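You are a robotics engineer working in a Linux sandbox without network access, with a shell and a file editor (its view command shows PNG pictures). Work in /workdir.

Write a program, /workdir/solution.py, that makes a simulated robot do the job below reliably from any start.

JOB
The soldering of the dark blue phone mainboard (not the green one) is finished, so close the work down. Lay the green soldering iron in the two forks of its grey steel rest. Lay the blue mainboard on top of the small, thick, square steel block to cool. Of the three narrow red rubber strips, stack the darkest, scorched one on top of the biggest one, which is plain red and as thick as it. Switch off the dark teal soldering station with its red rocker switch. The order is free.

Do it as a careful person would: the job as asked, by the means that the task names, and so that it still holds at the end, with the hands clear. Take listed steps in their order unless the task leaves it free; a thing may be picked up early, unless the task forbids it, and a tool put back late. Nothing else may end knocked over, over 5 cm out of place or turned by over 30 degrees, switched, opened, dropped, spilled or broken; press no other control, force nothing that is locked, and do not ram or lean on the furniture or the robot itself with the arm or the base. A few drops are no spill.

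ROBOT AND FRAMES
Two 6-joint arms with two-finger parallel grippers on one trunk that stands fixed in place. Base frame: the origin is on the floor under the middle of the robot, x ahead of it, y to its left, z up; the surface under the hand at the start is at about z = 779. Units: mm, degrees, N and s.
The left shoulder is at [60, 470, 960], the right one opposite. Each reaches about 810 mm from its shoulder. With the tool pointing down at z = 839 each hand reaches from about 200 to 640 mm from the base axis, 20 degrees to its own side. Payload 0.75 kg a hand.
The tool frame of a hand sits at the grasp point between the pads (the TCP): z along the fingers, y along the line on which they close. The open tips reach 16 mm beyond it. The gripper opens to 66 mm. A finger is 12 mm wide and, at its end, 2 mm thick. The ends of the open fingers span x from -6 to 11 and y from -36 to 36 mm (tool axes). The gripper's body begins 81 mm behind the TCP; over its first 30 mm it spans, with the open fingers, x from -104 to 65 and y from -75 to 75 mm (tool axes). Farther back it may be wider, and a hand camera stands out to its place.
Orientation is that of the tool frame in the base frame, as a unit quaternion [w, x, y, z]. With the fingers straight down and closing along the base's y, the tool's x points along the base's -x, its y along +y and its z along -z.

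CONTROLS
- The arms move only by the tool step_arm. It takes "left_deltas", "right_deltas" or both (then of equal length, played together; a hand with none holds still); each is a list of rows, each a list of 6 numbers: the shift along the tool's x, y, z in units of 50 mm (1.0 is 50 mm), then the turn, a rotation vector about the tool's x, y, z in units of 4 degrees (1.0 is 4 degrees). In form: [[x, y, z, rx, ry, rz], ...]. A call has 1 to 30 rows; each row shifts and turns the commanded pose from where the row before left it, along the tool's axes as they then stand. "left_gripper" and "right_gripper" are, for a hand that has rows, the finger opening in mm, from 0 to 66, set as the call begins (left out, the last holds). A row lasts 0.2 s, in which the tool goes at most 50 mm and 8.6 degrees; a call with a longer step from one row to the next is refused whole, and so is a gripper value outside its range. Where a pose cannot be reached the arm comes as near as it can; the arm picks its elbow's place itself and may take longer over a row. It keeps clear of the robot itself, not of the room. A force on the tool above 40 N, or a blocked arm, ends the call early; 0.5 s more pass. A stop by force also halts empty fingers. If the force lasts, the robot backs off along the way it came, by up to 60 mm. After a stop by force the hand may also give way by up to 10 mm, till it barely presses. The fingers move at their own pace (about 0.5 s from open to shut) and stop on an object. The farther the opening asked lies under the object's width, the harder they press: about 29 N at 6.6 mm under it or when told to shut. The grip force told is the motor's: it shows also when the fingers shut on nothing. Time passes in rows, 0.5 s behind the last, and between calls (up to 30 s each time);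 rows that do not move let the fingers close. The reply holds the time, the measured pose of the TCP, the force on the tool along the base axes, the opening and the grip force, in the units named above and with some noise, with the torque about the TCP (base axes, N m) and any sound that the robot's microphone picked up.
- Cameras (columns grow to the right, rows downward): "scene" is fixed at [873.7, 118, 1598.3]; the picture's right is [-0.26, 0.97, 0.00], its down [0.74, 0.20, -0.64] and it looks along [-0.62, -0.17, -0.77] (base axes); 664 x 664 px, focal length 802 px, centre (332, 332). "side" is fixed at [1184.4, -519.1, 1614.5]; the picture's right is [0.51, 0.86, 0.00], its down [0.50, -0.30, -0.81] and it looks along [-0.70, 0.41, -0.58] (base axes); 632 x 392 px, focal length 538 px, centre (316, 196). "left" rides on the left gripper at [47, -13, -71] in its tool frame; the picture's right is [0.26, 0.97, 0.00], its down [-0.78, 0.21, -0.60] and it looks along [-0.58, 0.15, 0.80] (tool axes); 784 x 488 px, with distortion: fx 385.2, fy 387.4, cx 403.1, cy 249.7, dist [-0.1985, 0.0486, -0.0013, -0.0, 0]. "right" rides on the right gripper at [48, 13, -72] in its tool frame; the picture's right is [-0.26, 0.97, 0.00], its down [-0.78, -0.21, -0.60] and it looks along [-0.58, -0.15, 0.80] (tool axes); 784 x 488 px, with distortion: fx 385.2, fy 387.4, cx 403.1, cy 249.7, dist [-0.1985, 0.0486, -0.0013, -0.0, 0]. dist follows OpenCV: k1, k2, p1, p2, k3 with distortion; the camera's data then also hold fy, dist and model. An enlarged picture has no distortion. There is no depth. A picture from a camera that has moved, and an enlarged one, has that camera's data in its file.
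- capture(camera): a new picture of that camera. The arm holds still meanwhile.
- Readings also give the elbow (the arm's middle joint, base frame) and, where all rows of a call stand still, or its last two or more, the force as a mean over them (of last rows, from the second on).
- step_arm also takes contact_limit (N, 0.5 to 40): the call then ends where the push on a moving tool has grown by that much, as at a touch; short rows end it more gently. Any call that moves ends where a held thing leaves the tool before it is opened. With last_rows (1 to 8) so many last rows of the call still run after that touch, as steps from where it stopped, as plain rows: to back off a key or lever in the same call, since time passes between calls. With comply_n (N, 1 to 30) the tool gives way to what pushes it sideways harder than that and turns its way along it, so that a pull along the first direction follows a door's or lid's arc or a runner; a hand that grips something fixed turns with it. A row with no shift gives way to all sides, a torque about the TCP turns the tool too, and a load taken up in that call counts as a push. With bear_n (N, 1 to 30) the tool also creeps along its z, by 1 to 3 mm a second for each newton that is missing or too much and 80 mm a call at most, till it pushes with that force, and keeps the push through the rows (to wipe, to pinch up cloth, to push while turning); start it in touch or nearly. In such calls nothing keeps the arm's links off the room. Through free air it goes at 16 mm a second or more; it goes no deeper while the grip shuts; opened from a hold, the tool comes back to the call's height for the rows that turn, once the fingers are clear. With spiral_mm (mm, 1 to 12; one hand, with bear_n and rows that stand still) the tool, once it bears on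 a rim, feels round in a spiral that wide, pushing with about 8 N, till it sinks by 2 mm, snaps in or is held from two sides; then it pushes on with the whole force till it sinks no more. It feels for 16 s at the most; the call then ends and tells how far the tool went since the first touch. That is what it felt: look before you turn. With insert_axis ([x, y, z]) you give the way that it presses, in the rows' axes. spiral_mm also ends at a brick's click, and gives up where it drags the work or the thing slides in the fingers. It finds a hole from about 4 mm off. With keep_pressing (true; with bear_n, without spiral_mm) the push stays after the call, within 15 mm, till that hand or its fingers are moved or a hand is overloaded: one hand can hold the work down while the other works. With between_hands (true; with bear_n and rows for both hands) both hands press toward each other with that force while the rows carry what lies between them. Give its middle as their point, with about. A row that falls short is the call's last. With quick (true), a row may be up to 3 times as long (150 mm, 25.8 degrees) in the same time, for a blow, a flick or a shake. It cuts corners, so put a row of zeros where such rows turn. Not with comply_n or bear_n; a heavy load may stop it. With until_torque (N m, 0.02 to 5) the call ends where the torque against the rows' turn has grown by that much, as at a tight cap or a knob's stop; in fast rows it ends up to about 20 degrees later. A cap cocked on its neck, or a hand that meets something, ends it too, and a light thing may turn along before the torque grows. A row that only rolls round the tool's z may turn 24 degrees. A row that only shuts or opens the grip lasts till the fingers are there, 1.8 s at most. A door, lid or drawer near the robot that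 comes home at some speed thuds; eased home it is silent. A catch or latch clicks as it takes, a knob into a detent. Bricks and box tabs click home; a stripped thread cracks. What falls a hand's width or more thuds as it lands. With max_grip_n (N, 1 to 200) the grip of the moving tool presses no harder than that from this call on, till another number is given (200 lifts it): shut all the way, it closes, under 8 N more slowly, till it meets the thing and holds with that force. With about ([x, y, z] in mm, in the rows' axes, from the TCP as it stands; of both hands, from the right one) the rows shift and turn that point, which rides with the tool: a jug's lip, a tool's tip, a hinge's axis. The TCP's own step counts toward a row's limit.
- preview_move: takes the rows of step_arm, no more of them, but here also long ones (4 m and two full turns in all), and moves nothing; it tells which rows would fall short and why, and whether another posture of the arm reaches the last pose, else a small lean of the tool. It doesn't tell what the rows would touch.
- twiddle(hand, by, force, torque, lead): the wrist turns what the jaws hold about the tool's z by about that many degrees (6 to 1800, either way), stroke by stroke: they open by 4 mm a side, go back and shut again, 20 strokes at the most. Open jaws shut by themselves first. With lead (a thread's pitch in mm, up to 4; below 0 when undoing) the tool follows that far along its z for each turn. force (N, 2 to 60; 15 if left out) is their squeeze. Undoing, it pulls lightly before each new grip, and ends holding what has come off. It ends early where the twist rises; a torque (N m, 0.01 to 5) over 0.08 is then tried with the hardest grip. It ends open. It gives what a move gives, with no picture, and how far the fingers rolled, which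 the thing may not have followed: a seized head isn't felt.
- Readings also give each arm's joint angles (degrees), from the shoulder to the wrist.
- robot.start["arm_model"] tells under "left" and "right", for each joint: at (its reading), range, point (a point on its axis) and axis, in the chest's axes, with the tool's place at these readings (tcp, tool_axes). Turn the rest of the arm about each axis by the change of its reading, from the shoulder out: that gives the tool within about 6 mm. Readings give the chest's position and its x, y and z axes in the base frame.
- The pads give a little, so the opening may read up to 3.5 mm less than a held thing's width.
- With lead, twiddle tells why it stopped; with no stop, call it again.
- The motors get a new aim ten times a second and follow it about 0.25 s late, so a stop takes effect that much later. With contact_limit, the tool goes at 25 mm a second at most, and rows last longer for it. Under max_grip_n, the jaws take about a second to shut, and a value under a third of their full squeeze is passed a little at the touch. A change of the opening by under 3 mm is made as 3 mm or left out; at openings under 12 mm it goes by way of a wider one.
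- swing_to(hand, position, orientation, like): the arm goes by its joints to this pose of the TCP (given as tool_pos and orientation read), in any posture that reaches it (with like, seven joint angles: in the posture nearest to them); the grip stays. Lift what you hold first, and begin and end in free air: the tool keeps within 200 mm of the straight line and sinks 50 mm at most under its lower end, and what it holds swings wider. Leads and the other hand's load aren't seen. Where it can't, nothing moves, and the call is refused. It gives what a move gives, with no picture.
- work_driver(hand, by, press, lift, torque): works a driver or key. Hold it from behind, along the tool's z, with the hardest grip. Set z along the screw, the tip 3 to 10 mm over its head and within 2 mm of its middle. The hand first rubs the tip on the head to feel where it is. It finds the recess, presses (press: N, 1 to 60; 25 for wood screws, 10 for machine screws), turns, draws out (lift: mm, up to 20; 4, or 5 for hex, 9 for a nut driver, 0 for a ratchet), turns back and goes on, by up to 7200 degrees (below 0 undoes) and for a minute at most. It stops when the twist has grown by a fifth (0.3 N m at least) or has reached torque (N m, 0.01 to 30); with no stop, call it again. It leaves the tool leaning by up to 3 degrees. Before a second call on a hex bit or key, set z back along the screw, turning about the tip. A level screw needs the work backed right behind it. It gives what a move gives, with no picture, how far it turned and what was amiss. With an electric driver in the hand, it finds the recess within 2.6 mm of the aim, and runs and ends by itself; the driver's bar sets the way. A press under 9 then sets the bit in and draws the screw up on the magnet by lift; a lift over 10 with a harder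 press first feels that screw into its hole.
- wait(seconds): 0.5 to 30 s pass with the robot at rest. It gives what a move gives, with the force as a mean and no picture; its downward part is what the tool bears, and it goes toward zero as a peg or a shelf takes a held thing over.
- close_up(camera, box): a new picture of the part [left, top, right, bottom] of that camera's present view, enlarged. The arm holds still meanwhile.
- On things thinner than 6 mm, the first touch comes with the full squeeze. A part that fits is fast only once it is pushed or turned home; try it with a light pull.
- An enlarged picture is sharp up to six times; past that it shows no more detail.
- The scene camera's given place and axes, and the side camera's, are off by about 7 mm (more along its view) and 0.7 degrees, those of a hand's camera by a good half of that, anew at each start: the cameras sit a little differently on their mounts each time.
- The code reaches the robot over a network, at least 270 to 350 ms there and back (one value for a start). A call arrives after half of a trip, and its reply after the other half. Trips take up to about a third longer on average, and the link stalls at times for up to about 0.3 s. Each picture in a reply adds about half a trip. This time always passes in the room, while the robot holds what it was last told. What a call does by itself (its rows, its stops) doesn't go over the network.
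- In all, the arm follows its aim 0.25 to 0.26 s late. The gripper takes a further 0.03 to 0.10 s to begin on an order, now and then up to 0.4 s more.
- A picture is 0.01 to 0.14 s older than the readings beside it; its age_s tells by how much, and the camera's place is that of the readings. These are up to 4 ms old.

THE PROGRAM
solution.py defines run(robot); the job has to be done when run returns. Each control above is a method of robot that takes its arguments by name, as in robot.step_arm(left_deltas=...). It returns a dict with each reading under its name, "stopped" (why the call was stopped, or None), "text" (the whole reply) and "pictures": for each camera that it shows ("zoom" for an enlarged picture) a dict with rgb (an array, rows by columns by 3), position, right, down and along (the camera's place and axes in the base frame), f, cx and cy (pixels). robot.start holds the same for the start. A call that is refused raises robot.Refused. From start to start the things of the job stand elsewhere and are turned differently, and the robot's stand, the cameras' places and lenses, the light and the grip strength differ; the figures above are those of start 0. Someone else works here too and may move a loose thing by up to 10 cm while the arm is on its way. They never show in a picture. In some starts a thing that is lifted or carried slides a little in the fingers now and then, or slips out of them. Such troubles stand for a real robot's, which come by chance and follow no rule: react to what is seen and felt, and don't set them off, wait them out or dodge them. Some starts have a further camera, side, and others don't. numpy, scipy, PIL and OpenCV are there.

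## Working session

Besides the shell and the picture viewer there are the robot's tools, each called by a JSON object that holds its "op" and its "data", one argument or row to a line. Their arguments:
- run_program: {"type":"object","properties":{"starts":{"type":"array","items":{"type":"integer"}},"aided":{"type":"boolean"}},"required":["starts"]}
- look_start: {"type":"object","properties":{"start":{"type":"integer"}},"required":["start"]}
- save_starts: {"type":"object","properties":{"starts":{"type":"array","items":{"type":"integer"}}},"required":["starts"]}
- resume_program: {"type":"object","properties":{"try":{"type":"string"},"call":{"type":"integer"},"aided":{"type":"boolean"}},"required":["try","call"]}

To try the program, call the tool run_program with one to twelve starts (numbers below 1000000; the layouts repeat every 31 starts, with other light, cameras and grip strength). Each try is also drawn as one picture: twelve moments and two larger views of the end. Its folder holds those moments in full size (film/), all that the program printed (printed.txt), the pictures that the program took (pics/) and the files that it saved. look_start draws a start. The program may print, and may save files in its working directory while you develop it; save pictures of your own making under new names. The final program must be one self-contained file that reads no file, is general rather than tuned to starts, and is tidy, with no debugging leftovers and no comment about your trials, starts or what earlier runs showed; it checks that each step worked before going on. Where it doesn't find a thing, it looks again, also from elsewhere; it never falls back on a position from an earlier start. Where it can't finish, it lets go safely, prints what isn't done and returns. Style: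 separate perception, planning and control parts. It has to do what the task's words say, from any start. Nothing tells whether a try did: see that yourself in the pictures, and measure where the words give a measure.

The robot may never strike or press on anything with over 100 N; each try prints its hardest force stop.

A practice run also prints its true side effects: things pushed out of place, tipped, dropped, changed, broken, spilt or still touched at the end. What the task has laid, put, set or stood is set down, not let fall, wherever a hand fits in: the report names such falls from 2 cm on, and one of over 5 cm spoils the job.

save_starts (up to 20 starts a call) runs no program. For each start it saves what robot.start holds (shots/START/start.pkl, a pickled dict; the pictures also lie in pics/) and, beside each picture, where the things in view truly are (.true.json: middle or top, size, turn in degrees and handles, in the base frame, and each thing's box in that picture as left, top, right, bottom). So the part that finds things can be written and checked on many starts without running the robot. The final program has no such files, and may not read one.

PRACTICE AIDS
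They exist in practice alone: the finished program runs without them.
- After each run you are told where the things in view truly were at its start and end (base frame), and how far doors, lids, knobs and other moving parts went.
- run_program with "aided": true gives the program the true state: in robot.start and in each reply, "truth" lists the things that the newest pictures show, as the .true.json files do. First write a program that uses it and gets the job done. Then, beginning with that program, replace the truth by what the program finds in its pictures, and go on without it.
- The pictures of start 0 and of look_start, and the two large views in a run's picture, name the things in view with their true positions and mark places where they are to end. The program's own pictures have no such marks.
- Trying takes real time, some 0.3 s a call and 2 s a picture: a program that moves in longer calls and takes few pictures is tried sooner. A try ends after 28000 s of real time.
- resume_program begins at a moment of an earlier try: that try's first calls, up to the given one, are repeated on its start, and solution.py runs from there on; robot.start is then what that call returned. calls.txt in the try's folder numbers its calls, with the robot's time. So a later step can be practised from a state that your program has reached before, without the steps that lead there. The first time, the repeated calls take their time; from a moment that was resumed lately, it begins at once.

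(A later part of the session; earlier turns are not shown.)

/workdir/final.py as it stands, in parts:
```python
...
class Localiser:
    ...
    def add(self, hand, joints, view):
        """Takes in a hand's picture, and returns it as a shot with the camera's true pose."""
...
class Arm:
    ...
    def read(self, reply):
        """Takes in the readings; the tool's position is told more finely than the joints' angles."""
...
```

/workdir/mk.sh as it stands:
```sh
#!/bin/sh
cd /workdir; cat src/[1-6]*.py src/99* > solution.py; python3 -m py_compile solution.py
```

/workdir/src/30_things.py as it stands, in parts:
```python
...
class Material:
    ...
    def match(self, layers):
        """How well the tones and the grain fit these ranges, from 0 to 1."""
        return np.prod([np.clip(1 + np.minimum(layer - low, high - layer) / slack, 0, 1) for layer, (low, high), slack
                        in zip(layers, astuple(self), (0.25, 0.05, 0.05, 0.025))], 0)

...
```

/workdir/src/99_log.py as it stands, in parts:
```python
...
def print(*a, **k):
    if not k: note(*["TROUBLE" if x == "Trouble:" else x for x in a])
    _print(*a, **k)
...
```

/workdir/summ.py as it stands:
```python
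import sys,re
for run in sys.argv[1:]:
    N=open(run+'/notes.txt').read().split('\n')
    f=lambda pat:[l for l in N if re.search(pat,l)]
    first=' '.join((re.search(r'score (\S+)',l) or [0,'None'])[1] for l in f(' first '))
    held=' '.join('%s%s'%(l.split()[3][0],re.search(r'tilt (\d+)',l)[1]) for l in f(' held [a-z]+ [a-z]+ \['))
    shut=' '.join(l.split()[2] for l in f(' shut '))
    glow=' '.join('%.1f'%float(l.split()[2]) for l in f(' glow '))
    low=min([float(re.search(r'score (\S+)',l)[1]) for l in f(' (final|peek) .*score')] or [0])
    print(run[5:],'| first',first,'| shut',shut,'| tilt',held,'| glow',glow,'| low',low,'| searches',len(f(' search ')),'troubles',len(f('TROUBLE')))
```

```bash
cd /workdir && for d in runs/017*; do echo $d; grep -E "FAKE|peek|under|placed|TROUBLE" $d/notes.txt | cut -c1-120; done
```

```text
runs/017_start10
41   placed False [139.6  31.3  10.3] -11 0
65 FAKE iron rest [ 297.9 -201.7  784. ] [ 297.9 -223.7  784. ]
70   peek iron rest [ 297.3 -225.2  784. ] yaw 91 tilt 0 score 0.55 shown 0.19
84   under iron rest [ 297.1 -204.3  784. ] yaw 90 tilt 0 score 0.33 shown 0.63
84   placed False [-22.3   0.9  26.3] 0 0
86   under iron rest [ 297.7 -201.9  784. ] yaw 91 tilt 0 score 0.34 shown 0.62
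86   placed False [-20.    0.3  26.3] 0 0
106   peek iron rest [ 296.8 -205.   784. ] yaw 90 tilt 0 score 0.43 shown 0.20
119   under iron rest [ 297.3 -203.8  784. ] yaw 91 tilt 0 score 0.36 shown 0.60
119   placed True [ 2.5 -1.2 26.3] 0 0
140   placed False [ 52.8 103.3   6. ] -88 0
163 FAKE biggest strip [366.2 179.4 790. ] [342.2 179.4 790. ]
167   peek biggest strip [364. 179. 790.] yaw 177 tilt 0 score 0.73 shown 0.46
180 TROUBLE the biggest strip is not where it was
200   placed False [ 51.  105.8   6. ] -88 0
228   peek biggest strip [365.2 178.5 790. ] yaw 177 tilt 0 score 0.75 shown 0.68
249   under biggest strip [365.2 183.2 790. ] yaw 177 tilt 0 score 0.00 shown 0.20
249   placed True [-0.8  2.3  8. ] 0 0
253   placed False [ -7.8 -82.  -13. ] 89 0
274   peek steel block [279.2 169.  803. ] yaw -0 tilt 0 score 0.85 shown 1.00
293   under steel block [236.2 169.6 803. ] yaw -1 tilt 0 score 0.00 shown 0.87
293   placed True [ 2.5 -1.9  2. ] 90 0
runs/017_start3
40   placed False [138.1  30.2  10.3] -11 0
67 FAKE iron rest [ 341.1 -159.6  784. ] [ 341.1 -134.6  784. ]
72   peek iron rest [ 340.8 -160.2  784. ] yaw 89 tilt 0 score 0.55 shown 0.12
83 TROUBLE the iron rest is not where it was
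102   placed False [137.3  30.7  10.3] -10 0
127   peek iron rest [ 341.3 -161.5  784. ] yaw 90 tilt 0 score 0.36 shown 0.17
141   under iron rest [ 341.6 -160.3  784. ] yaw 90 tilt 0 score 0.33 shown 0.62
141   placed True [-1.2  0.6 26.3] 0 0
163   placed False [ 50.  103.6   6. ] -87 0
186 FAKE biggest strip [414.1 220.3 790. ] [449.1 220.3 790. ]
190   peek biggest strip [416.8 219.3 790. ] yaw 176 tilt 0 score 0.88 shown 0.75
204 TROUBLE the biggest strip is not where it was
223   placed False [ 50.6 103.6   6. ] -87 0
249   peek biggest strip [414.  220.5 790. ] yaw 176 tilt 0 score 0.76 shown 0.63
267   under biggest strip [414.9 225.9 790. ] yaw 177 tilt 0 score 0.00 shown 0.12
267   placed True [-1.  -0.5  8. ] -180 0
271   placed False [ -7.6 -81.3 -13. ] 89 0
290   peek steel block [328.2 212.8 803. ] yaw -1 tilt 0 score 0.86 shown 1.00
306   under steel block [284.8 214.6 803. ] yaw -2 tilt 0 score 0.00 shown 0.85
306   placed True [ 1.3 -0.8  2. ] 90 0
runs/017_start8
41   placed False [141.7  29.9  10.3] -11 0
61 FAKE iron rest [ 290.1 -156.6  784. ] [ 290.1 -196.6  784. ]
66   peek iron rest [ 290.2 -148.6  784. ] yaw 90 tilt 0 score 0.79 shown 0.20
80 TROUBLE the iron rest is not where it was
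100   placed False [145.2  29.3  10.3] -12 0
127   peek iron rest [ 290.2 -155.6  784. ] yaw 90 tilt 0 score 0.33 shown 0.16
142   under iron rest [ 289.4 -155.8  784. ] yaw 90 tilt 0 score 0.34 shown 0.59
142   placed True [-0.5  2.9 26.3] 1 0
166   placed False [ 48.8 103.6   6. ] -87 0
191 FAKE biggest strip [360.8 223.9 790. ] [373.8 223.9 790. ]
195   peek biggest strip [362. 224. 790.] yaw 177 tilt 0 score 0.77 shown 0.75
208 TROUBLE the biggest strip is not where it was
228   placed False [ 49.9 103.2   6. ] -88 0
255   peek biggest strip [362.2 223.9 790. ] yaw 176 tilt 0 score 0.76 shown 0.66
269   under biggest strip [362.7 227.9 790. ] yaw 177 tilt 0 score 0.00 shown 0.12
269   placed True [1.7 1.2 8. ] 0 0
273   placed False [ -6.1 -81.  -13. ] 89 0
293   peek steel block [276.8 214.1 803. ] yaw -1 tilt 0 score 0.85 shown 1.00
308   under steel block [252.4 213.9 803. ] yaw -0 tilt 0 score 0.00 shown 0.55
308   placed True [ 1.  -0.4  2. ] 91 0
```

```bash
cd /workdir && cat src/[1-6]*.py > final.py && cat > unused.py <<'E'
import ast,re,collections
src=open('final.py').read(); tree=ast.parse(src)
words=collections.Counter(re.findall(r'[A-Za-z_]\w*',src))
names=set()
for n in ast.walk(tree):
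    if isinstance(n,(ast.FunctionDef,ast.ClassDef)): names.add(n.name)
    elif isinstance(n,ast.alias): names.add(n.asname or n.name)
    elif isinstance(n,ast.Name) and isinstance(n.ctx,ast.Store): names.add(n.id)
    elif isinstance(n,ast.Attribute) and isinstance(n.ctx,ast.Store): names.add(n.attr)
print('once:',[n for n in names if words[n]<2])
for f in ast.walk(tree):
    if isinstance(f,ast.FunctionDef):
        st={n.id for n in ast.walk(f) if isinstance(n,ast.Name) and isinstance(n.ctx,ast.Store)}|{a.arg for a in f.args.args}
        ld={n.id for n in ast.walk(f) if isinstance(n,ast.Name) and isinstance(n.ctx,ast.Load)}
        if st-ld-{'_','self','cls'}: print(f.name,st-ld-{'_','self','cls'})
E
python3 unused.py; grep -n -i -E "trial|start [0-9]|run [0-9]|truth|open\(|debug|todo" final.py; ./mk.sh
```

```text
once: ['__matmul__']
edges {'eye'}
491:                trials = [view.project(m[k]) for m in moved]
492:                trials += [view.at(view.pose.nudged(step)).project(points[k]) for step in self.STEPS]
493:                by_pose = np.stack([(t - pixels) * 1e3 * weight for t in trials], -1)
```

{"op": "run_program", "data": {
  "starts": [40,41,42,43,44,45,46,47]
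}}

```text
start 40: the program ran to its end; ended at 303 s after 190 calls; force stops 0; side effects: none; picture: runs/018_start40/film.png
truly, at the start (base frame, mm): soldering iron middle [321.0, 3.0, 795.0], turned -101.0 degrees; iron rest top [347.0, -155.0, 804.0], turned -90.0 degrees; blue phone mainboard middle [324.0, 135.0, 790.0], turned -90.0 degrees; steel bench block middle [331.0, 217.0, 793.0], turned -90.0 degrees; scorched rubber block middle [361.0, 125.0, 792.0], turned -90.0 degrees; long rubber block middle [417.0, 225.0, 787.0], turned 0.0 degrees; soldering station switch middle [606.0, -118.0, 830.0], turned to 12.0 degrees (shut -12.0, open 12.0); iron rest middle [347.0, -155.0, 800.0], turned 0.0 degrees; curing box lid middle [434.0, -221.0, 815.0], turned to -0.0 degrees (shut 0.0, open 100.0); white supply lead middle [401.0, 380.0, 844.0]; tan supply lead middle [415.0, 378.0, 845.0]; charging board middle [353.0, 264.0, 781.0], turned -28.0 degrees; beige supply lead middle [409.0, 388.0, 840.0]; loudspeaker module middle [396.0, 296.0, 785.0], turned -28.0 degrees; wide rubber offcut middle [390.0, -54.0, 785.0], turned 0.0 degrees; red supply lead middle [388.0, 390.0, 832.0]
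truly, at the end (base frame, mm): soldering iron middle [346.0, -137.0, 811.0], turned -90.0 degrees; iron rest top [347.0, -155.0, 804.0], turned -90.0 degrees; blue phone mainboard middle [331.0, 216.0, 805.0], turned -90.0 degrees; steel bench block middle [331.0, 217.0, 793.0], turned -90.0 degrees; scorched rubber block middle [415.0, 222.0, 794.0], turned 177.0 degrees; long rubber block middle [418.0, 224.0, 787.0], turned 0.0 degrees; soldering station switch middle [606.0, -118.0, 830.0], turned to -12.0 degrees (shut -12.0, open 12.0); heating plate switch middle [358.0, -582.0, 827.0], turned to -12.0 degrees (shut -12.0, open 12.0); heating plate dial middle [355.0, -515.0, 836.0], turned to 0.0 degrees (shut 0.0, open 240.0); green antenna board middle [287.0, 487.0, 782.0], turned -60.0 degrees; cut piece of backlight plate middle [312.0, 470.0, 780.0], turned -24.0 degrees; sponge middle [375.0, 770.0, 792.0]; earbud case lid middle [368.0, 416.0, 823.0], turned to -0.0 degrees (shut 0.0, open 105.0); screen heating plate middle [450.0, -540.0, 806.0], turned -90.0 degrees; motors drawer middle [127.0, -851.0, 844.0], slid to 0.0 (shut 0.0, open 110.0); earbud charging case middle [368.0, 416.0, 808.0], turned -112.0 degrees
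truly, parts that move: soldering station switch turns from -12 (shut) to 12 (open) degrees: 12 at the start, -12 to 12 on the way, -12 at the end; curing box lid turns from 0 (shut) to 100 (open) degrees: -0 at the start, -0 to -0 on the way, -0 at the end; curing box button slides from 0 (shut) to 2 (open) mm: -0 at the start, -0 to -0 on the way, -0 at the end; heating plate switch turns from -12 (shut) to 12 (open) degrees: -12 at the start, -12 to -12 on the way, -12 at the end; heating plate dial turns from 0 (shut) to 240 (open) degrees: 0 at the start, 0 to 0 on the way, 0 at the end; earbud case lid turns from 0 (shut) to 105 (open) degrees: -0 at the start, -0 to -0 on the way, -0 at the end; motors drawer slides from 0 (shut) to 110 (open) mm: 0 at the start, 0 to 0 on the way, 0 at the end; tweezers arm turns from 0 (shut) to 5 (open) degrees: -0 at the start, -0 to -0 on the way, -0 at the end
All done.

start 41: the program ran to its end; ended at 307 s after 193 calls; force stops 0; side effects: none; picture: runs/018_start41/film.png
truly, at the start (base frame, mm): soldering iron middle [271.0, -47.0, 795.0], turned -101.0 degrees; iron rest top [297.0, -205.0, 804.0], turned -90.0 degrees; blue phone mainboard middle [274.0, 85.0, 790.0], turned -90.0 degrees; steel bench block middle [281.0, 167.0, 793.0], turned -90.0 degrees; scorched rubber block middle [311.0, 75.0, 792.0], turned -90.0 degrees; long rubber block middle [367.0, 175.0, 787.0], turned 0.0 degrees; soldering station switch middle [556.0, -168.0, 830.0], turned to 12.0 degrees (shut -12.0, open 12.0); tan supply lead middle [365.0, 328.0, 845.0]; white supply lead middle [351.0, 330.0, 844.0]; charging board middle [303.0, 214.0, 781.0], turned -28.0 degrees; white ear tip middle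 [432.0, 102.0, 789.0], turned -87.0 degrees; earbud cell middle [425.0, 104.0, 785.0], turned -101.0 degrees; earpiece speaker middle [407.0, 56.0, 789.0], turned -66.0 degrees; taped sensor middle [425.0, 92.0, 785.0], turned -94.0 degrees; loudspeaker module middle [346.0, 246.0, 785.0], turned -28.0 degrees; beige supply lead middle [359.0, 338.0, 840.0]
truly, at the end (base frame, mm): soldering iron middle [294.0, -188.0, 811.0], turned -90.0 degrees; iron rest top [297.0, -205.0, 804.0], turned -90.0 degrees; blue phone mainboard middle [281.0, 164.0, 805.0], turned -89.0 degrees; steel bench block middle [281.0, 167.0, 793.0], turned -90.0 degrees; scorched rubber block middle [366.0, 175.0, 794.0], turned 177.0 degrees; long rubber block middle [368.0, 174.0, 787.0], turned 0.0 degrees; soldering station switch middle [556.0, -168.0, 830.0], turned to -12.0 degrees (shut -12.0, open 12.0); charger switch middle [490.0, 525.0, 987.0], turned to -12.0 degrees (shut -12.0, open 12.0); heating plate dial middle [305.0, -565.0, 836.0], turned to 0.0 degrees (shut 0.0, open 240.0); heating plate switch middle [308.0, -632.0, 827.0], turned to -12.0 degrees (shut -12.0, open 12.0); lid middle [310.0, 890.0, 923.0], turned -90.0 degrees; sponge middle [325.0, 720.0, 792.0]; screen heating plate middle [400.0, -590.0, 806.0], turned -90.0 degrees; green antenna board middle [237.0, 437.0, 782.0], turned -60.0 degrees; cut piece of backlight plate middle [262.0, 420.0, 780.0], turned -24.0 degrees; distilled water bottle middle [310.0, 890.0, 854.0], turned -90.0 degrees
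truly, parts that move: soldering station switch turns from -12 (shut) to 12 (open) degrees: 12 at the start, -12 to 12 on the way, -12 at the end; charger switch turns from -12 (shut) to 12 (open) degrees: -12 at the start, -12 to -12 on the way, -12 at the end; curing box lid turns from 0 (shut) to 100 (open) degrees: -0 at the start, -0 to -0 on the way, -0 at the end; curing box button slides from 0 (shut) to 2 (open) mm: -0 at the start, -0 to -0 on the way, -0 at the end; heating plate dial turns from 0 (shut) to 240 (open) degrees: 0 at the start, 0 to 0 on the way, 0 at the end; heating plate switch turns from -12 (shut) to 12 (open) degrees: -12 at the start, -12 to -12 on the way, -12 at the end; tweezers arm turns from 0 (shut) to 5 (open) degrees: -0 at the start, -0 to -0 on the way, -0 at the end; earbud case lid turns from 0 (shut) to 105 (open) degrees: -0 at the start, -0 to -0 on the way, -0 at the end
All done.

start 42: the program ran to its end; ended at 307 s after 192 calls; force stops 0; side effects: none; picture: runs/018_start42/film.png
truly, at the start (base frame, mm): soldering iron middle [271.0, 3.0, 795.0], turned -101.0 degrees; iron rest top [297.0, -155.0, 804.0], turned -90.0 degrees; blue phone mainboard middle [274.0, 135.0, 790.0], turned -90.0 degrees; steel bench block middle [281.0, 217.0, 793.0], turned -90.0 degrees; scorched rubber block middle [311.0, 125.0, 792.0], turned -90.0 degrees; long rubber block middle [367.0, 225.0, 787.0], turned 0.0 degrees; soldering station switch middle [556.0, -118.0, 830.0], turned to 12.0 degrees (shut -12.0, open 12.0); iron rest middle [297.0, -155.0, 800.0], turned 0.0 degrees; curing box lid middle [384.0, -221.0, 815.0], turned to -0.0 degrees (shut 0.0, open 100.0); wide rubber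 offcut middle [340.0, -54.0, 785.0], turned 0.0 degrees; flat file middle [362.0, -52.0, 789.0], turned -83.0 degrees; black key flex middle [391.0, -50.0, 783.0], turned -94.0 degrees; white supply lead middle [351.0, 380.0, 844.0]; tan supply lead middle [365.0, 378.0, 845.0]; tin heat shield middle [342.0, 23.0, 788.0], turned -90.0 degrees; tweezers arm middle [361.0, 23.0, 793.0], turned to -0.0 degrees (shut 0.0, open 5.0)
truly, at the end (base frame, mm): soldering iron middle [297.0, -136.0, 811.0], turned -90.0 degrees; iron rest top [297.0, -155.0, 804.0], turned -90.0 degrees; blue phone mainboard middle [282.0, 215.0, 805.0], turned -89.0 degrees; steel bench block middle [281.0, 217.0, 793.0], turned -90.0 degrees; scorched rubber block middle [365.0, 224.0, 794.0], turned 177.0 degrees; long rubber block middle [368.0, 225.0, 787.0], turned 0.0 degrees; soldering station switch middle [556.0, -118.0, 830.0], turned to -12.0 degrees (shut -12.0, open 12.0); heating plate switch middle [308.0, -582.0, 827.0], turned to -12.0 degrees (shut -12.0, open 12.0); heating plate dial middle [305.0, -515.0, 836.0], turned to 0.0 degrees (shut 0.0, open 240.0); green antenna board middle [237.0, 487.0, 782.0], turned -60.0 degrees; sponge middle [325.0, 770.0, 792.0]; screen heating plate middle [400.0, -540.0, 806.0], turned -90.0 degrees; earbud case lid middle [318.0, 416.0, 823.0], turned to -0.0 degrees (shut 0.0, open 105.0); cut piece of backlight plate middle [262.0, 470.0, 780.0], turned -24.0 degrees; earbud charging case middle [318.0, 416.0, 808.0], turned -112.0 degrees; red supply lead middle [338.0, 390.0, 832.0]
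truly, parts that move: soldering station switch turns from -12 (shut) to 12 (open) degrees: 12 at the start, -12 to 12 on the way, -12 at the end; curing box lid turns from 0 (shut) to 100 (open) degrees: -0 at the start, -0 to -0 on the way, -0 at the end; tweezers arm turns from 0 (shut) to 5 (open) degrees: -0 at the start, -0 to -0 on the way, -0 at the end; heating plate switch turns from -12 (shut) to 12 (open) degrees: -12 at the start, -12 to -12 on the way, -12 at the end; heating plate dial turns from 0 (shut) to 240 (open) degrees: 0 at the start, 0 to 0 on the way, 0 at the end; earbud case lid turns from 0 (shut) to 105 (open) degrees: -0 at the start, -0 to -0 on the way, -0 at the end; curing box button slides from 0 (shut) to 2 (open) mm: -0 at the start, -0 to -0 on the way, -0 at the end; temperature dial turns from 0 (shut) to 240 (open) degrees: 120 at the start, 120 to 120 on the way, 120 at the end
All done.

start 43: the program ran to its end; ended at 308 s after 190 calls; force stops 0; side effects: none; picture: runs/018_start43/film.png
truly, at the start (base frame, mm): soldering iron middle [271.0, -47.0, 795.0], turned -101.0 degrees; iron rest top [297.0, -205.0, 804.0], turned -90.0 degrees; blue phone mainboard middle [274.0, 85.0, 790.0], turned -90.0 degrees; steel bench block middle [281.0, 167.0, 793.0], turned -90.0 degrees; scorched rubber block middle [311.0, 75.0, 792.0], turned -90.0 degrees; long rubber block middle [367.0, 175.0, 787.0], turned 0.0 degrees; soldering station switch middle [556.0, -168.0, 830.0], turned to 12.0 degrees (shut -12.0, open 12.0); iron rest middle [297.0, -205.0, 800.0], turned 0.0 degrees; curing box lid middle [384.0, -271.0, 815.0], turned to -0.0 degrees (shut 0.0, open 100.0); white ear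 tip middle [432.0, 102.0, 789.0], turned -87.0 degrees; wide rubber offcut middle [340.0, -104.0, 785.0], turned 0.0 degrees; earpiece speaker middle [407.0, 56.0, 789.0], turned -66.0 degrees; earbud cell middle [425.0, 104.0, 785.0], turned -101.0 degrees; flat file middle [362.0, -102.0, 789.0], turned -83.0 degrees; red soldering pad middle [322.0, 20.0, 785.0], turned -92.0 degrees; taped sensor middle [425.0, 92.0, 785.0], turned -94.0 degrees
truly, at the end (base frame, mm): soldering iron middle [295.0, -184.0, 811.0], turned -90.0 degrees; iron rest top [297.0, -205.0, 804.0], turned -90.0 degrees; blue phone mainboard middle [283.0, 167.0, 805.0], turned -89.0 degrees; steel bench block middle [281.0, 167.0, 793.0], turned -90.0 degrees; scorched rubber block middle [367.0, 174.0, 794.0], turned 177.0 degrees; long rubber block middle [368.0, 174.0, 787.0], turned 0.0 degrees; soldering station switch middle [556.0, -168.0, 830.0], turned to -12.0 degrees (shut -12.0, open 12.0); heating plate dial middle [305.0, -565.0, 836.0], turned to 0.0 degrees (shut 0.0, open 240.0); charger switch middle [490.0, 525.0, 987.0], turned to -12.0 degrees (shut -12.0, open 12.0); heating plate switch middle [308.0, -632.0, 827.0], turned to -12.0 degrees (shut -12.0, open 12.0); screen heating plate middle [400.0, -590.0, 806.0], turned -90.0 degrees; sponge middle [325.0, 720.0, 792.0]; green antenna board middle [237.0, 437.0, 782.0], turned -60.0 degrees; distilled water bottle middle [310.0, 890.0, 854.0], turned -90.0 degrees; cut piece of backlight plate middle [262.0, 420.0, 780.0], turned -24.0 degrees; green phone mainboard middle [325.0, -430.0, 782.0], turned -82.0 degrees
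truly, parts that move: soldering station switch turns from -12 (shut) to 12 (open) degrees: 12 at the start, -12 to 12 on the way, -12 at the end; curing box lid turns from 0 (shut) to 100 (open) degrees: -0 at the start, -0 to -0 on the way, -0 at the end; charger switch turns from -12 (shut) to 12 (open) degrees: -12 at the start, -12 to -12 on the way, -12 at the end; tweezers arm turns from 0 (shut) to 5 (open) degrees: -0 at the start, -0 to -0 on the way, -0 at the end; heating plate dial turns from 0 (shut) to 240 (open) degrees: 0 at the start, 0 to 0 on the way, 0 at the end; heating plate switch turns from -12 (shut) to 12 (open) degrees: -12 at the start, -12 to -12 on the way, -12 at the end; earbud case lid turns from 0 (shut) to 105 (open) degrees: -0 at the start, -0 to -0 on the way, -0 at the end; curing box button slides from 0 (shut) to 2 (open) mm: -0 at the start, -0 to -0 on the way, -0 at the end
All done.

start 44: the program ran to its end; ended at 312 s after 187 calls; force stops 0; side effects: none; picture: runs/018_start44/film.png
truly, at the start (base frame, mm): soldering iron middle [271.0, 3.0, 795.0], turned -101.0 degrees; iron rest top [297.0, -155.0, 804.0], turned -90.0 degrees; blue phone mainboard middle [274.0, 135.0, 790.0], turned -90.0 degrees; steel bench block middle [281.0, 217.0, 793.0], turned -90.0 degrees; scorched rubber block middle [311.0, 125.0, 792.0], turned -90.0 degrees; long rubber block middle [367.0, 225.0, 787.0], turned 0.0 degrees; soldering station switch middle [556.0, -118.0, 830.0], turned to 12.0 degrees (shut -12.0, open 12.0); iron rest middle [297.0, -155.0, 800.0], turned 0.0 degrees; wide rubber offcut middle [340.0, -54.0, 785.0], turned 0.0 degrees; red soldering pad middle [322.0,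 70.0, 785.0], turned -92.0 degrees; flat file middle [362.0, -52.0, 789.0], turned -83.0 degrees; earpiece speaker middle [407.0, 106.0, 789.0], turned -66.0 degrees; charging board middle [303.0, 264.0, 781.0], turned -28.0 degrees; white ear tip middle [432.0, 152.0, 789.0], turned -87.0 degrees; tan supply lead middle [365.0, 378.0, 845.0]; silicone work mat middle [364.0, 84.0, 784.0], turned -92.0 degrees
truly, at the end (base frame, mm): soldering iron middle [296.0, -138.0, 811.0], turned -89.0 degrees; iron rest top [297.0, -155.0, 804.0], turned -90.0 degrees; blue phone mainboard middle [281.0, 215.0, 805.0], turned -90.0 degrees; steel bench block middle [280.0, 217.0, 793.0], turned -90.0 degrees; scorched rubber block middle [366.0, 225.0, 794.0], turned 178.0 degrees; long rubber block middle [368.0, 224.0, 787.0], turned 0.0 degrees; soldering station switch middle [556.0, -118.0, 830.0], turned to -12.0 degrees (shut -12.0, open 12.0); heating plate switch middle [308.0, -582.0, 827.0], turned to -12.0 degrees (shut -12.0, open 12.0); heating plate dial middle [305.0, -515.0, 836.0], turned to 0.0 degrees (shut 0.0, open 240.0); green antenna board middle [237.0, 487.0, 782.0], turned -60.0 degrees; earbud case lid middle [318.0, 416.0, 823.0], turned to -0.0 degrees (shut 0.0, open 105.0); sponge middle [325.0, 770.0, 792.0]; cut piece of backlight plate middle [262.0, 470.0, 780.0], turned -24.0 degrees; screen heating plate middle [400.0, -540.0, 806.0], turned -90.0 degrees; white supply lead middle [351.0, 380.0, 844.0]; red supply lead middle [338.0, 390.0, 832.0]
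truly, parts that move: soldering station switch turns from -12 (shut) to 12 (open) degrees: 12 at the start, -12 to 12 on the way, -12 at the end; curing box lid turns from 0 (shut) to 100 (open) degrees: -0 at the start, -0 to -0 on the way, -0 at the end; tweezers arm turns from 0 (shut) to 5 (open) degrees: -0 at the start, -0 to -0 on the way, -0 at the end; heating plate switch turns from -12 (shut) to 12 (open) degrees: -12 at the start, -12 to -12 on the way, -12 at the end; heating plate dial turns from 0 (shut) to 240 (open) degrees: 0 at the start, 0 to 0 on the way, 0 at the end; earbud case lid turns from 0 (shut) to 105 (open) degrees: -0 at the start, -0 to -0 on the way, -0 at the end; curing box button slides from 0 (shut) to 2 (open) mm: -0 at the start, -0 to -0 on the way, -0 at the end; temperature dial turns from 0 (shut) to 240 (open) degrees: 120 at the start, 120 to 120 on the way, 120 at the end
All done.

start 45: the program ran to its end; ended at 301 s after 191 calls; force stops 0; side effects: none; picture: runs/018_start45/film.png
truly, at the start (base frame, mm): soldering iron middle [271.0, 3.0, 795.0], turned -101.0 degrees; iron rest top [297.0, -155.0, 804.0], turned -90.0 degrees; blue phone mainboard middle [274.0, 135.0, 790.0], turned -90.0 degrees; steel bench block middle [281.0, 217.0, 793.0], turned -90.0 degrees; scorched rubber block middle [311.0, 125.0, 792.0], turned -90.0 degrees; long rubber block middle [367.0, 225.0, 787.0], turned 0.0 degrees; soldering station switch middle [556.0, -118.0, 830.0], turned to 12.0 degrees (shut -12.0, open 12.0); wide rubber offcut middle [340.0, -54.0, 785.0], turned 0.0 degrees; flat file middle [362.0, -52.0, 789.0], turned -83.0 degrees; iron rest middle [297.0, -155.0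, 800.0], turned 0.0 degrees; tin heat shield middle [342.0, 23.0, 788.0], turned -90.0 degrees; tweezers arm middle [361.0, 23.0, 793.0], turned to -0.0 degrees (shut 0.0, open 5.0); curved tweezers middle [363.0, 32.0, 792.0], turned -55.0 degrees; black key flex middle [391.0, -50.0, 783.0], turned -94.0 degrees; small lithium cell middle [391.0, 19.0, 790.0], turned -140.0 degrees; key flex strip middle [358.0, 53.0, 788.0], turned -42.0 degrees
truly, at the end (base frame, mm): soldering iron middle [295.0, -141.0, 811.0], turned -89.0 degrees; iron rest top [297.0, -155.0, 804.0], turned -90.0 degrees; blue phone mainboard middle [282.0, 216.0, 805.0], turned -89.0 degrees; steel bench block middle [281.0, 217.0, 793.0], turned -90.0 degrees; scorched rubber block middle [367.0, 225.0, 794.0], turned 179.0 degrees; long rubber block middle [368.0, 224.0, 787.0], turned 0.0 degrees; soldering station switch middle [556.0, -118.0, 830.0], turned to -12.0 degrees (shut -12.0, open 12.0); charger switch middle [490.0, 575.0, 987.0], turned to -12.0 degrees (shut -12.0, open 12.0); heating plate switch middle [308.0, -582.0, 827.0], turned to -12.0 degrees (shut -12.0, open 12.0); heating plate dial middle [305.0, -515.0, 836.0], turned to 0.0 degrees (shut 0.0, open 240.0); green antenna board middle [237.0, 487.0, 782.0], turned -60.0 degrees; earbud case lid middle [318.0, 416.0, 823.0], turned to -0.0 degrees (shut 0.0, open 105.0); sponge middle [325.0, 770.0, 792.0]; cut piece of backlight plate middle [262.0, 470.0, 780.0], turned -24.0 degrees; screen heating plate middle [400.0, -540.0, 806.0], turned -90.0 degrees; white supply lead middle [351.0, 380.0, 844.0]
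truly, parts that move: soldering station switch turns from -12 (shut) to 12 (open) degrees: 12 at the start, -12 to 12 on the way, -12 at the end; tweezers arm turns from 0 (shut) to 5 (open) degrees: -0 at the start, -0 to -0 on the way, -0 at the end; charger switch turns from -12 (shut) to 12 (open) degrees: -12 at the start, -12 to -12 on the way, -12 at the end; heating plate switch turns from -12 (shut) to 12 (open) degrees: -12 at the start, -12 to -12 on the way, -12 at the end; heating plate dial turns from 0 (shut) to 240 (open) degrees: 0 at the start, 0 to 0 on the way, 0 at the end; earbud case lid turns from 0 (shut) to 105 (open) degrees: -0 at the start, -0 to -0 on the way, -0 at the end; curing box lid turns from 0 (shut) to 100 (open) degrees: -0 at the start, -0 to -0 on the way, -0 at the end; curing box button slides from 0 (shut) to 2 (open) mm: -0 at the start, -0 to -0 on the way, -0 at the end
All done.

start 46: the program ran to its end; ended at 309 s after 188 calls; force stops 0; side effects: none; picture: runs/018_start46/film.png
truly, at the start (base frame, mm): soldering iron middle [271.0, 3.0, 795.0], turned -101.0 degrees; iron rest top [297.0, -155.0, 804.0], turned -90.0 degrees; blue phone mainboard middle [274.0, 135.0, 790.0], turned -90.0 degrees; steel bench block middle [281.0, 217.0, 793.0], turned -90.0 degrees; scorched rubber block middle [311.0, 125.0, 792.0], turned -90.0 degrees; long rubber block middle [367.0, 225.0, 787.0], turned 0.0 degrees; soldering station switch middle [556.0, -118.0, 830.0], turned to 12.0 degrees (shut -12.0, open 12.0); curing box lid middle [384.0, -221.0, 815.0], turned to -0.0 degrees (shut 0.0, open 100.0); iron rest middle [297.0, -155.0, 800.0], turned 0.0 degrees; wide rubber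 offcut middle [340.0, -54.0, 785.0], turned 0.0 degrees; flat file middle [362.0, -52.0, 789.0], turned -83.0 degrees; paper warranty label middle [416.0, -124.0, 784.0], its own corners [[397.0, -112.0, 784.0], [418.0, -146.0, 782.0], [435.0, -135.0, 783.0], [415.0, -101.0, 784.0]], 100% lying open; black key flex middle [391.0, -50.0, 783.0], turned -94.0 degrees; spare part pack middle [431.0, -105.0, 782.0], turned 0.0 degrees; connector bracket middle [411.0, -34.0, 784.0], turned -98.0 degrees; taped microphone middle [420.0, -34.0, 785.0], turned -90.0 degrees
truly, at the end (base frame, mm): soldering iron middle [296.0, -138.0, 811.0], turned -90.0 degrees; iron rest top [297.0, -155.0, 804.0], turned -90.0 degrees; blue phone mainboard middle [281.0, 216.0, 805.0], turned -90.0 degrees; steel bench block middle [281.0, 216.0, 793.0], turned -90.0 degrees; scorched rubber block middle [367.0, 226.0, 794.0], turned 177.0 degrees; long rubber block middle [368.0, 224.0, 787.0], turned 0.0 degrees; soldering station switch middle [556.0, -118.0, 830.0], turned to -12.0 degrees (shut -12.0, open 12.0); charger switch middle [490.0, 575.0, 987.0], turned to -12.0 degrees (shut -12.0, open 12.0); heating plate switch middle [307.0, -582.0, 827.0], turned to -12.0 degrees (shut -12.0, open 12.0); heating plate dial middle [305.0, -515.0, 836.0], turned to 0.0 degrees (shut 0.0, open 240.0); green antenna board middle [237.0, 486.0, 782.0], turned -60.0 degrees; earbud case lid middle [318.0, 416.0, 823.0], turned to -0.0 degrees (shut 0.0, open 105.0); cut piece of backlight plate middle [262.0, 470.0, 780.0], turned -24.0 degrees; sponge middle [325.0, 770.0, 792.0]; screen heating plate middle [400.0, -540.0, 806.0], turned -90.0 degrees; white supply lead middle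 [351.0, 380.0, 844.0]
truly, parts that move: soldering station switch turns from -12 (shut) to 12 (open) degrees: 12 at the start, -12 to 12 on the way, -12 at the end; curing box lid turns from 0 (shut) to 100 (open) degrees: -0 at the start, -0 to -0 on the way, -0 at the end; charger switch turns from -12 (shut) to 12 (open) degrees: -12 at the start, -12 to -12 on the way, -12 at the end; heating plate switch turns from -12 (shut) to 12 (open) degrees: -12 at the start, -12 to -12 on the way, -12 at the end; heating plate dial turns from 0 (shut) to 240 (open) degrees: 0 at the start, 0 to 0 on the way, 0 at the end; earbud case lid turns from 0 (shut) to 105 (open) degrees: -0 at the start, -0 to -0 on the way, -0 at the end; tweezers arm turns from 0 (shut) to 5 (open) degrees: -0 at the start, -0 to -0 on the way, -0 at the end; curing box button slides from 0 (shut) to 2 (open) mm: -0 at the start, -0 to -0 on the way, -0 at the end
All done.

start 47: the program ran to its end; ended at 343 s after 219 calls; force stops 0; side effects: none; picture: runs/018_start47/film.png
truly, at the start (base frame, mm): soldering iron middle [271.0, 3.0, 795.0], turned -101.0 degrees; iron rest top [297.0, -155.0, 804.0], turned -90.0 degrees; blue phone mainboard middle [274.0, 135.0, 790.0], turned -90.0 degrees; steel bench block middle [281.0, 217.0, 793.0], turned -90.0 degrees; scorched rubber block middle [311.0, 125.0, 792.0], turned -90.0 degrees; long rubber block middle [367.0, 225.0, 787.0], turned 0.0 degrees; soldering station switch middle [556.0, -118.0, 830.0], turned to 12.0 degrees (shut -12.0, open 12.0); iron rest middle [297.0, -155.0, 800.0], turned 0.0 degrees; wide rubber offcut middle [340.0, -54.0, 785.0], turned 0.0 degrees; flat file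 middle [362.0, -52.0, 789.0], turned -83.0 degrees; curing box lid middle [384.0, -221.0, 815.0], turned to -0.0 degrees (shut 0.0, open 100.0); black key flex middle [391.0, -50.0, 783.0], turned -94.0 degrees; tin heat shield middle [342.0, 23.0, 788.0], turned -90.0 degrees; tweezers arm middle [361.0, 23.0, 793.0], turned to -0.0 degrees (shut 0.0, open 5.0); curved tweezers middle [363.0, 32.0, 792.0], turned -55.0 degrees; paper warranty label middle [416.0, -124.0, 784.0], its own corners [[397.0, -112.0, 784.0], [418.0, -146.0, 782.0], [435.0, -135.0, 783.0], [415.0, -101.0, 784.0]], 100% lying open
truly, at the end (base frame, mm): soldering iron middle [297.0, -137.0, 811.0], turned -89.0 degrees; iron rest top [297.0, -155.0, 804.0], turned -90.0 degrees; blue phone mainboard middle [281.0, 215.0, 805.0], turned -89.0 degrees; steel bench block middle [281.0, 217.0, 793.0], turned -90.0 degrees; scorched rubber block middle [367.0, 226.0, 794.0], turned 178.0 degrees; long rubber block middle [368.0, 224.0, 787.0], turned 0.0 degrees; soldering station switch middle [556.0, -118.0, 830.0], turned to -12.0 degrees (shut -12.0, open 12.0); heating plate switch middle [307.0, -582.0, 827.0], turned to -12.0 degrees (shut -12.0, open 12.0); heating plate dial middle [305.0, -515.0, 836.0], turned to 0.0 degrees (shut 0.0, open 240.0); sponge middle [325.0, 770.0, 792.0]; screen heating plate middle [400.0, -540.0, 806.0], turned -90.0 degrees; green antenna board middle [237.0, 486.0, 782.0], turned -60.0 degrees; earbud case lid middle [318.0, 416.0, 823.0], turned to -0.0 degrees (shut 0.0, open 105.0); cut piece of backlight plate middle [262.0, 470.0, 780.0], turned -24.0 degrees; white supply lead middle [351.0, 380.0, 844.0]; red supply lead middle [338.0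, 390.0, 832.0]
truly, parts that move: soldering station switch turns from -12 (shut) to 12 (open) degrees: 12 at the start, -12 to 12 on the way, -12 at the end; curing box lid turns from 0 (shut) to 100 (open) degrees: -0 at the start, -0 to -0 on the way, -0 at the end; tweezers arm turns from 0 (shut) to 5 (open) degrees: -0 at the start, -0 to -0 on the way, -0 at the end; heating plate switch turns from -12 (shut) to 12 (open) degrees: -12 at the start, -12 to -12 on the way, -12 at the end; heating plate dial turns from 0 (shut) to 240 (open) degrees: 0 at the start, 0 to 0 on the way, 0 at the end; earbud case lid turns from 0 (shut) to 105 (open) degrees: -0 at the start, -0 to -0 on the way, -0 at the end; curing box button slides from 0 (shut) to 2 (open) mm: -0 at the start, -0 to -0 on the way, -0 at the end; temperature dial turns from 0 (shut) to 240 (open) degrees: 120 at the start, 120 to 120 on the way, 120 at the end
Trouble: the left arm stopped short: stopped in row 6 (left hand): the held thing left the tool; the commanded pose is now the measured one
All done.
```

```bash
cd /workdir && python3 summ.py runs/018*; grep -h -E "follow" runs/018*/notes.txt | awk '{k=$3; for(i=1;i<=NF;i++) if($i=="score") s=$(i+1); if(!(k in m)||s<m[k]) m[k]=s} END{for(k in m) print "min follow",k,m[k]}'; grep -h -E "peek iron|under iron" runs/018*/notes.txt | awk '{printf "%s:%s ", $2,$(NF-2)}'; echo; grep -h calib runs/018*/notes.txt | cut -c1-150 | head -4; sed -n '/TROUBLE/,$p' runs/018_start47/notes.txt | head -8 | cut -c1-170; grep -B9 TROUBLE runs/018_start47/notes.txt | cut -c1-170
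```

```text
018_start40 | first 0.32 0.75 0.57 0.61 0.75 0.45 0.74 | shut 10.4 23.1 40.5 | tilt i1 i1 i2 s1 s2 s8 m1 m1 m1 | glow  | low 0.44 | searches 0 troubles 0
018_start41 | first 0.45 0.89 0.44 0.51 0.63 0.39 0.68 | shut 10.6 23.6 40.5 | tilt i0 i0 i0 s1 s1 s2 m0 m1 m0 | glow  | low 0.35 | searches 0 troubles 0
018_start42 | first 0.34 0.92 0.67 0.56 0.69 0.48 0.81 | shut 10.5 23.1 40.5 | tilt i1 i1 i2 s1 s8 s8 m1 m0 m1 | glow  | low 0.29 | searches 0 troubles 0
018_start43 | first 0.40 0.87 0.58 0.70 0.72 0.51 0.74 | shut 10.3 23.1 40.5 | tilt i2 i1 i1 s1 s2 s2 m1 m0 m1 | glow  | low 0.36 | searches 0 troubles 0
018_start44 | first 0.34 0.76 0.71 0.63 0.72 0.41 0.80 | shut 10.4 23.0 40.5 | tilt i1 i2 i2 s1 s1 s2 m1 m0 m0 | glow  | low 0.39 | searches 0 troubles 0
018_start45 | first 0.45 0.91 0.59 0.80 0.83 0.58 0.67 | shut 10.6 23.0 40.5 | tilt i1 i0 i0 s1 s2 s2 m1 m1 m1 | glow  | low 0.35 | searches 0 troubles 0
018_start46 | first 0.44 0.86 0.61 0.74 0.70 0.51 0.67 | shut 10.6 23.6 40.7 | tilt i2 i3 i3 s1 s1 s3 m0 m1 m1 | glow  | low 0.35 | searches 0 troubles 0
018_start47 | first 0.44 0.82 0.54 0.72 0.70 0.35 0.67 | shut 10.5 23.2 40.5 40.5 | tilt i2 i0 i1 s1 s1 s1 m1 m0 m17 m15 m14 | glow  | low 0.38 | searches 1 troubles 1
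min follow scorched 0.65
min follow soldering 0.96
min follow blue 0.44
peek:0.51 under:0.40 peek:0.35 under:0.33 peek:0.29 under:0.33 peek:0.36 under:0.34 peek:0.39 under:0.30 peek:0.35 under:0.30 peek:0.35 under:0.38 peek:0.40 under:0.34 
20 calib left True [(94, 104), (95, 114), (133, 164), (97, 117)] [-1.3 -0.6  0.5  5.  -1.7 -1.3] [-2.8 -4.9 -7.7  0.   0.4  0.4]
31 calib right True [(94, 104), (98, 114), (141, 164), (103, 117), (103, 116), (47, 65), (94, 107), (42, 52)] [-0.4 -0.4  0.7 -0.4  0.4 -3.5] [ -8.4 -
23 calib left True [(129, 144), (103, 121), (153, 171), (89, 122)] [ 1.7  0.4  0.  -5.1  0.5  1. ] [ 0.3  6.2 -2.3 -0.5 -0.   0.3]
34 calib right True [(129, 144), (102, 121), (156, 171), (88, 122), (95, 114), (145, 179), (70, 89), (90, 116)] [ 1.2  0.1  0.3 -1.5 -1.5 -3.1] [ 4.  
161 TROUBLE the left arm stopped short: stopped in row 6 (left hand): the held thing left the tool; the commanded pose is now the measured one
170   search blue mainboard [274.5 173.1 790. ] yaw 99 tilt 0 score 0.37 shown 1.00
170   grip Grip(hand='left', hold=array([ 0.,  0., -2.]), facing=1, lean=0) [1.  0.  0.  4.2 0. ]
173   confirm blue mainboard [278.5 168.6 797.1] yaw 91 tilt 14 score 0.47 shown 1.00
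173   placed False [  2.1 -46.3  -5.9] 91 14
173   grip Grip(hand='left', hold=array([ 0.,  0., -2.]), facing=1, lean=0) [1.6 1.  1.2 1.9 1.1]
175   follow blue mainboard [278.5 169.  797.2] yaw 89 tilt 14 score 0.56 shown 1.00
177   follow blue mainboard [278.4 168.8 797.2] yaw 89 tilt 14 score 0.53 shown 1.00
144   follow blue mainboard [268.  134.8 790. ] yaw 89 tilt 0 score 0.60 shown 1.00
146   follow blue mainboard [268.2 134.6 790. ] yaw 88 tilt 0 score 0.56 shown 1.00
154   touch -1.2 [-0.7 -0.6  1.2 -0.2  0.  -0.3] 9.3
155   follow blue mainboard [267.9 134.8 788.8] yaw 88 tilt 0 score 0.47 shown 1.00
156   shut 40.5 12.3
158   held blue mainboard [269.  134.1 826.4] yaw 90 tilt 1 score 0.39 shown 0.99
160   held blue mainboard [275.9 137.3 826.4] yaw 91 tilt 0 score 0.36 shown 0.99
160   peek steel block [276.4 214.9 803. ] yaw 0 tilt 0 score 0.84 shown 1.00
161 STOP stopped in row 6 (left hand): the held thing left the tool; the commanded pose is now the measured one []
161 TROUBLE the left arm stopped short: stopped in row 6 (left hand): the held thing left the tool; the commanded pose is now the measured one/workdir/summ.py:6: SyntaxWarning: invalid escape sequence '\['
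  held=' '.join('%s%s'%(l.split()[3][0],re.search(r'tilt (\d+)',l)[1]) for l in f(' held [a-z]+ [a-z]+ \['))
```

View /workdir/runs/018_start47/film.png

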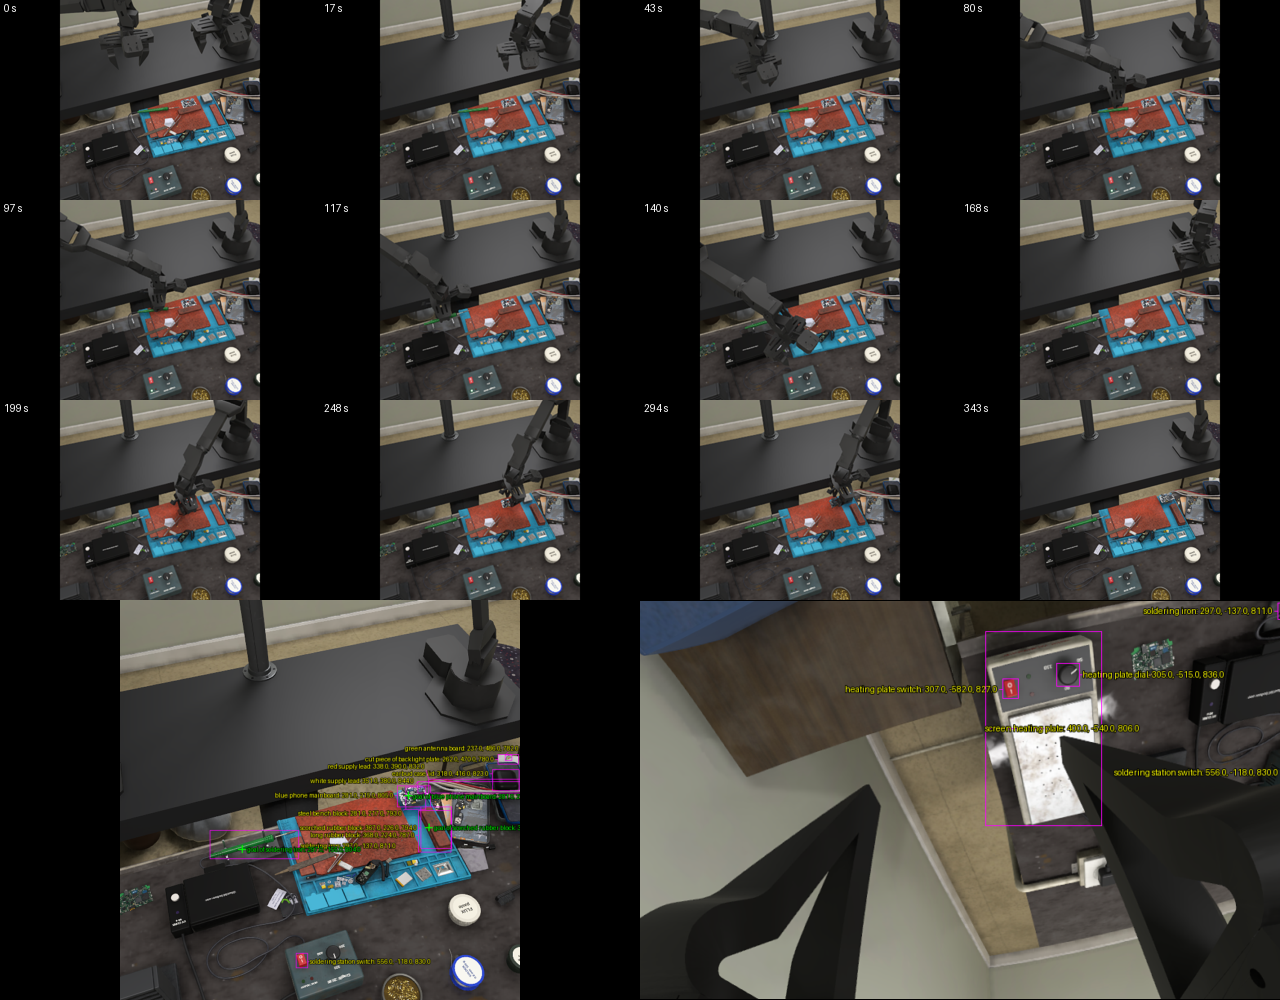

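```bash
cd /workdir && cat > marg.py <<'E'
import glob,re,collections,numpy as np,sys
D=collections.defaultdict(list)
for f in sorted(glob.glob('runs/01[4578]_*/notes.txt')+glob.glob('runs/019_*/notes.txt')+glob.glob('runs/02*/notes.txt')):
    for l in open(f):
        m=re.match(r"\d+ +(\w+) ([a-z' ]+) \[.*score (\S+)",l)
        if m: D[m[2],m[1]].append((float(m[3]),f.split('/')[1]))
for k in sorted(D):
    if k[1]=='under' and k[0]!='iron rest': continue
    v=sorted(D[k]); print('%-17s %-8s n=%3d med %.2f  low'%(*k,len(v),np.median([x[0] for x in v])),' '.join('%.2f'%x[0] for x in v[:5]),v[0][1])
E
python3 marg.py
```

```text
biggest strip     confirm  n= 40 med 0.75  low 0.63 0.66 0.68 0.69 0.69 017_start3
biggest strip     first    n= 24 med 0.65  low 0.44 0.44 0.46 0.54 0.57 014_start12
biggest strip     peek     n= 27 med 0.76  low 0.73 0.73 0.74 0.74 0.74 017_start10
biggest strip     search   n=  3 med 0.79  low 0.79 0.79 0.80 017_start10
blue mainboard    confirm  n= 88 med 0.51  low 0.29 0.33 0.33 0.34 0.35 015_start18
blue mainboard    final    n= 24 med 0.52  low 0.25 0.35 0.37 0.38 0.41 014_start12
blue mainboard    first    n= 24 med 0.48  low 0.27 0.30 0.35 0.37 0.37 014_start15
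blue mainboard    follow   n= 36 med 0.53  low 0.44 0.45 0.45 0.45 0.46 018_start47
blue mainboard    held     n= 66 med 0.36  low 0.25 0.25 0.27 0.27 0.28 014_start13
blue mainboard    search   n=  2 med 0.49  low 0.37 0.61 018_start47
iron rest         confirm  n= 39 med 0.53  low 0.29 0.29 0.30 0.31 0.32 014_start11
iron rest         first    n= 24 med 0.43  low 0.27 0.28 0.31 0.32 0.34 014_start15
iron rest         peek     n= 27 med 0.36  low 0.29 0.29 0.29 0.30 0.31 014_start11
iron rest         search   n=  2 med 0.48  low 0.45 0.51 017_start8
iron rest         under    n= 13 med 0.34  low 0.30 0.30 0.33 0.33 0.33 018_start44
scorched strip    confirm  n= 91 med 0.69  low 0.50 0.51 0.51 0.52 0.52 014_start15
scorched strip    final    n= 24 med 0.65  low 0.56 0.57 0.57 0.58 0.59 018_start40
scorched strip    first    n= 24 med 0.70  low 0.51 0.56 0.56 0.56 0.61 018_start41
scorched strip    follow   n= 42 med 0.71  low 0.65 0.65 0.66 0.67 0.68 018_start42
scorched strip    held     n= 70 med 0.58  low 0.10 0.13 0.15 0.38 0.46 014_start11
soldering iron    confirm  n= 91 med 0.95  low 0.62 0.62 0.66 0.67 0.67 015_start19
soldering iron    final    n= 24 med 0.56  low 0.39 0.40 0.41 0.43 0.43 014_start10
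soldering iron    first    n= 24 med 0.87  low 0.52 0.53 0.55 0.56 0.74 017_start3
soldering iron    follow   n= 42 med 0.97  low 0.95 0.96 0.96 0.96 0.97 017_start3
soldering iron    held     n= 71 med 0.98  low 0.45 0.67 0.90 0.96 0.97 015_start20
station's rocker  first    n= 24 med 0.71  low 0.57 0.64 0.65 0.66 0.67 014_start12
steel block       confirm  n= 37 med 0.82  low 0.69 0.71 0.71 0.76 0.77 018_start47
steel block       first    n= 24 med 0.70  low 0.63 0.65 0.67 0.67 0.69 018_start41
steel block       peek     n= 25 med 0.84  low 0.73 0.81 0.82 0.83 0.83 018_start47
```

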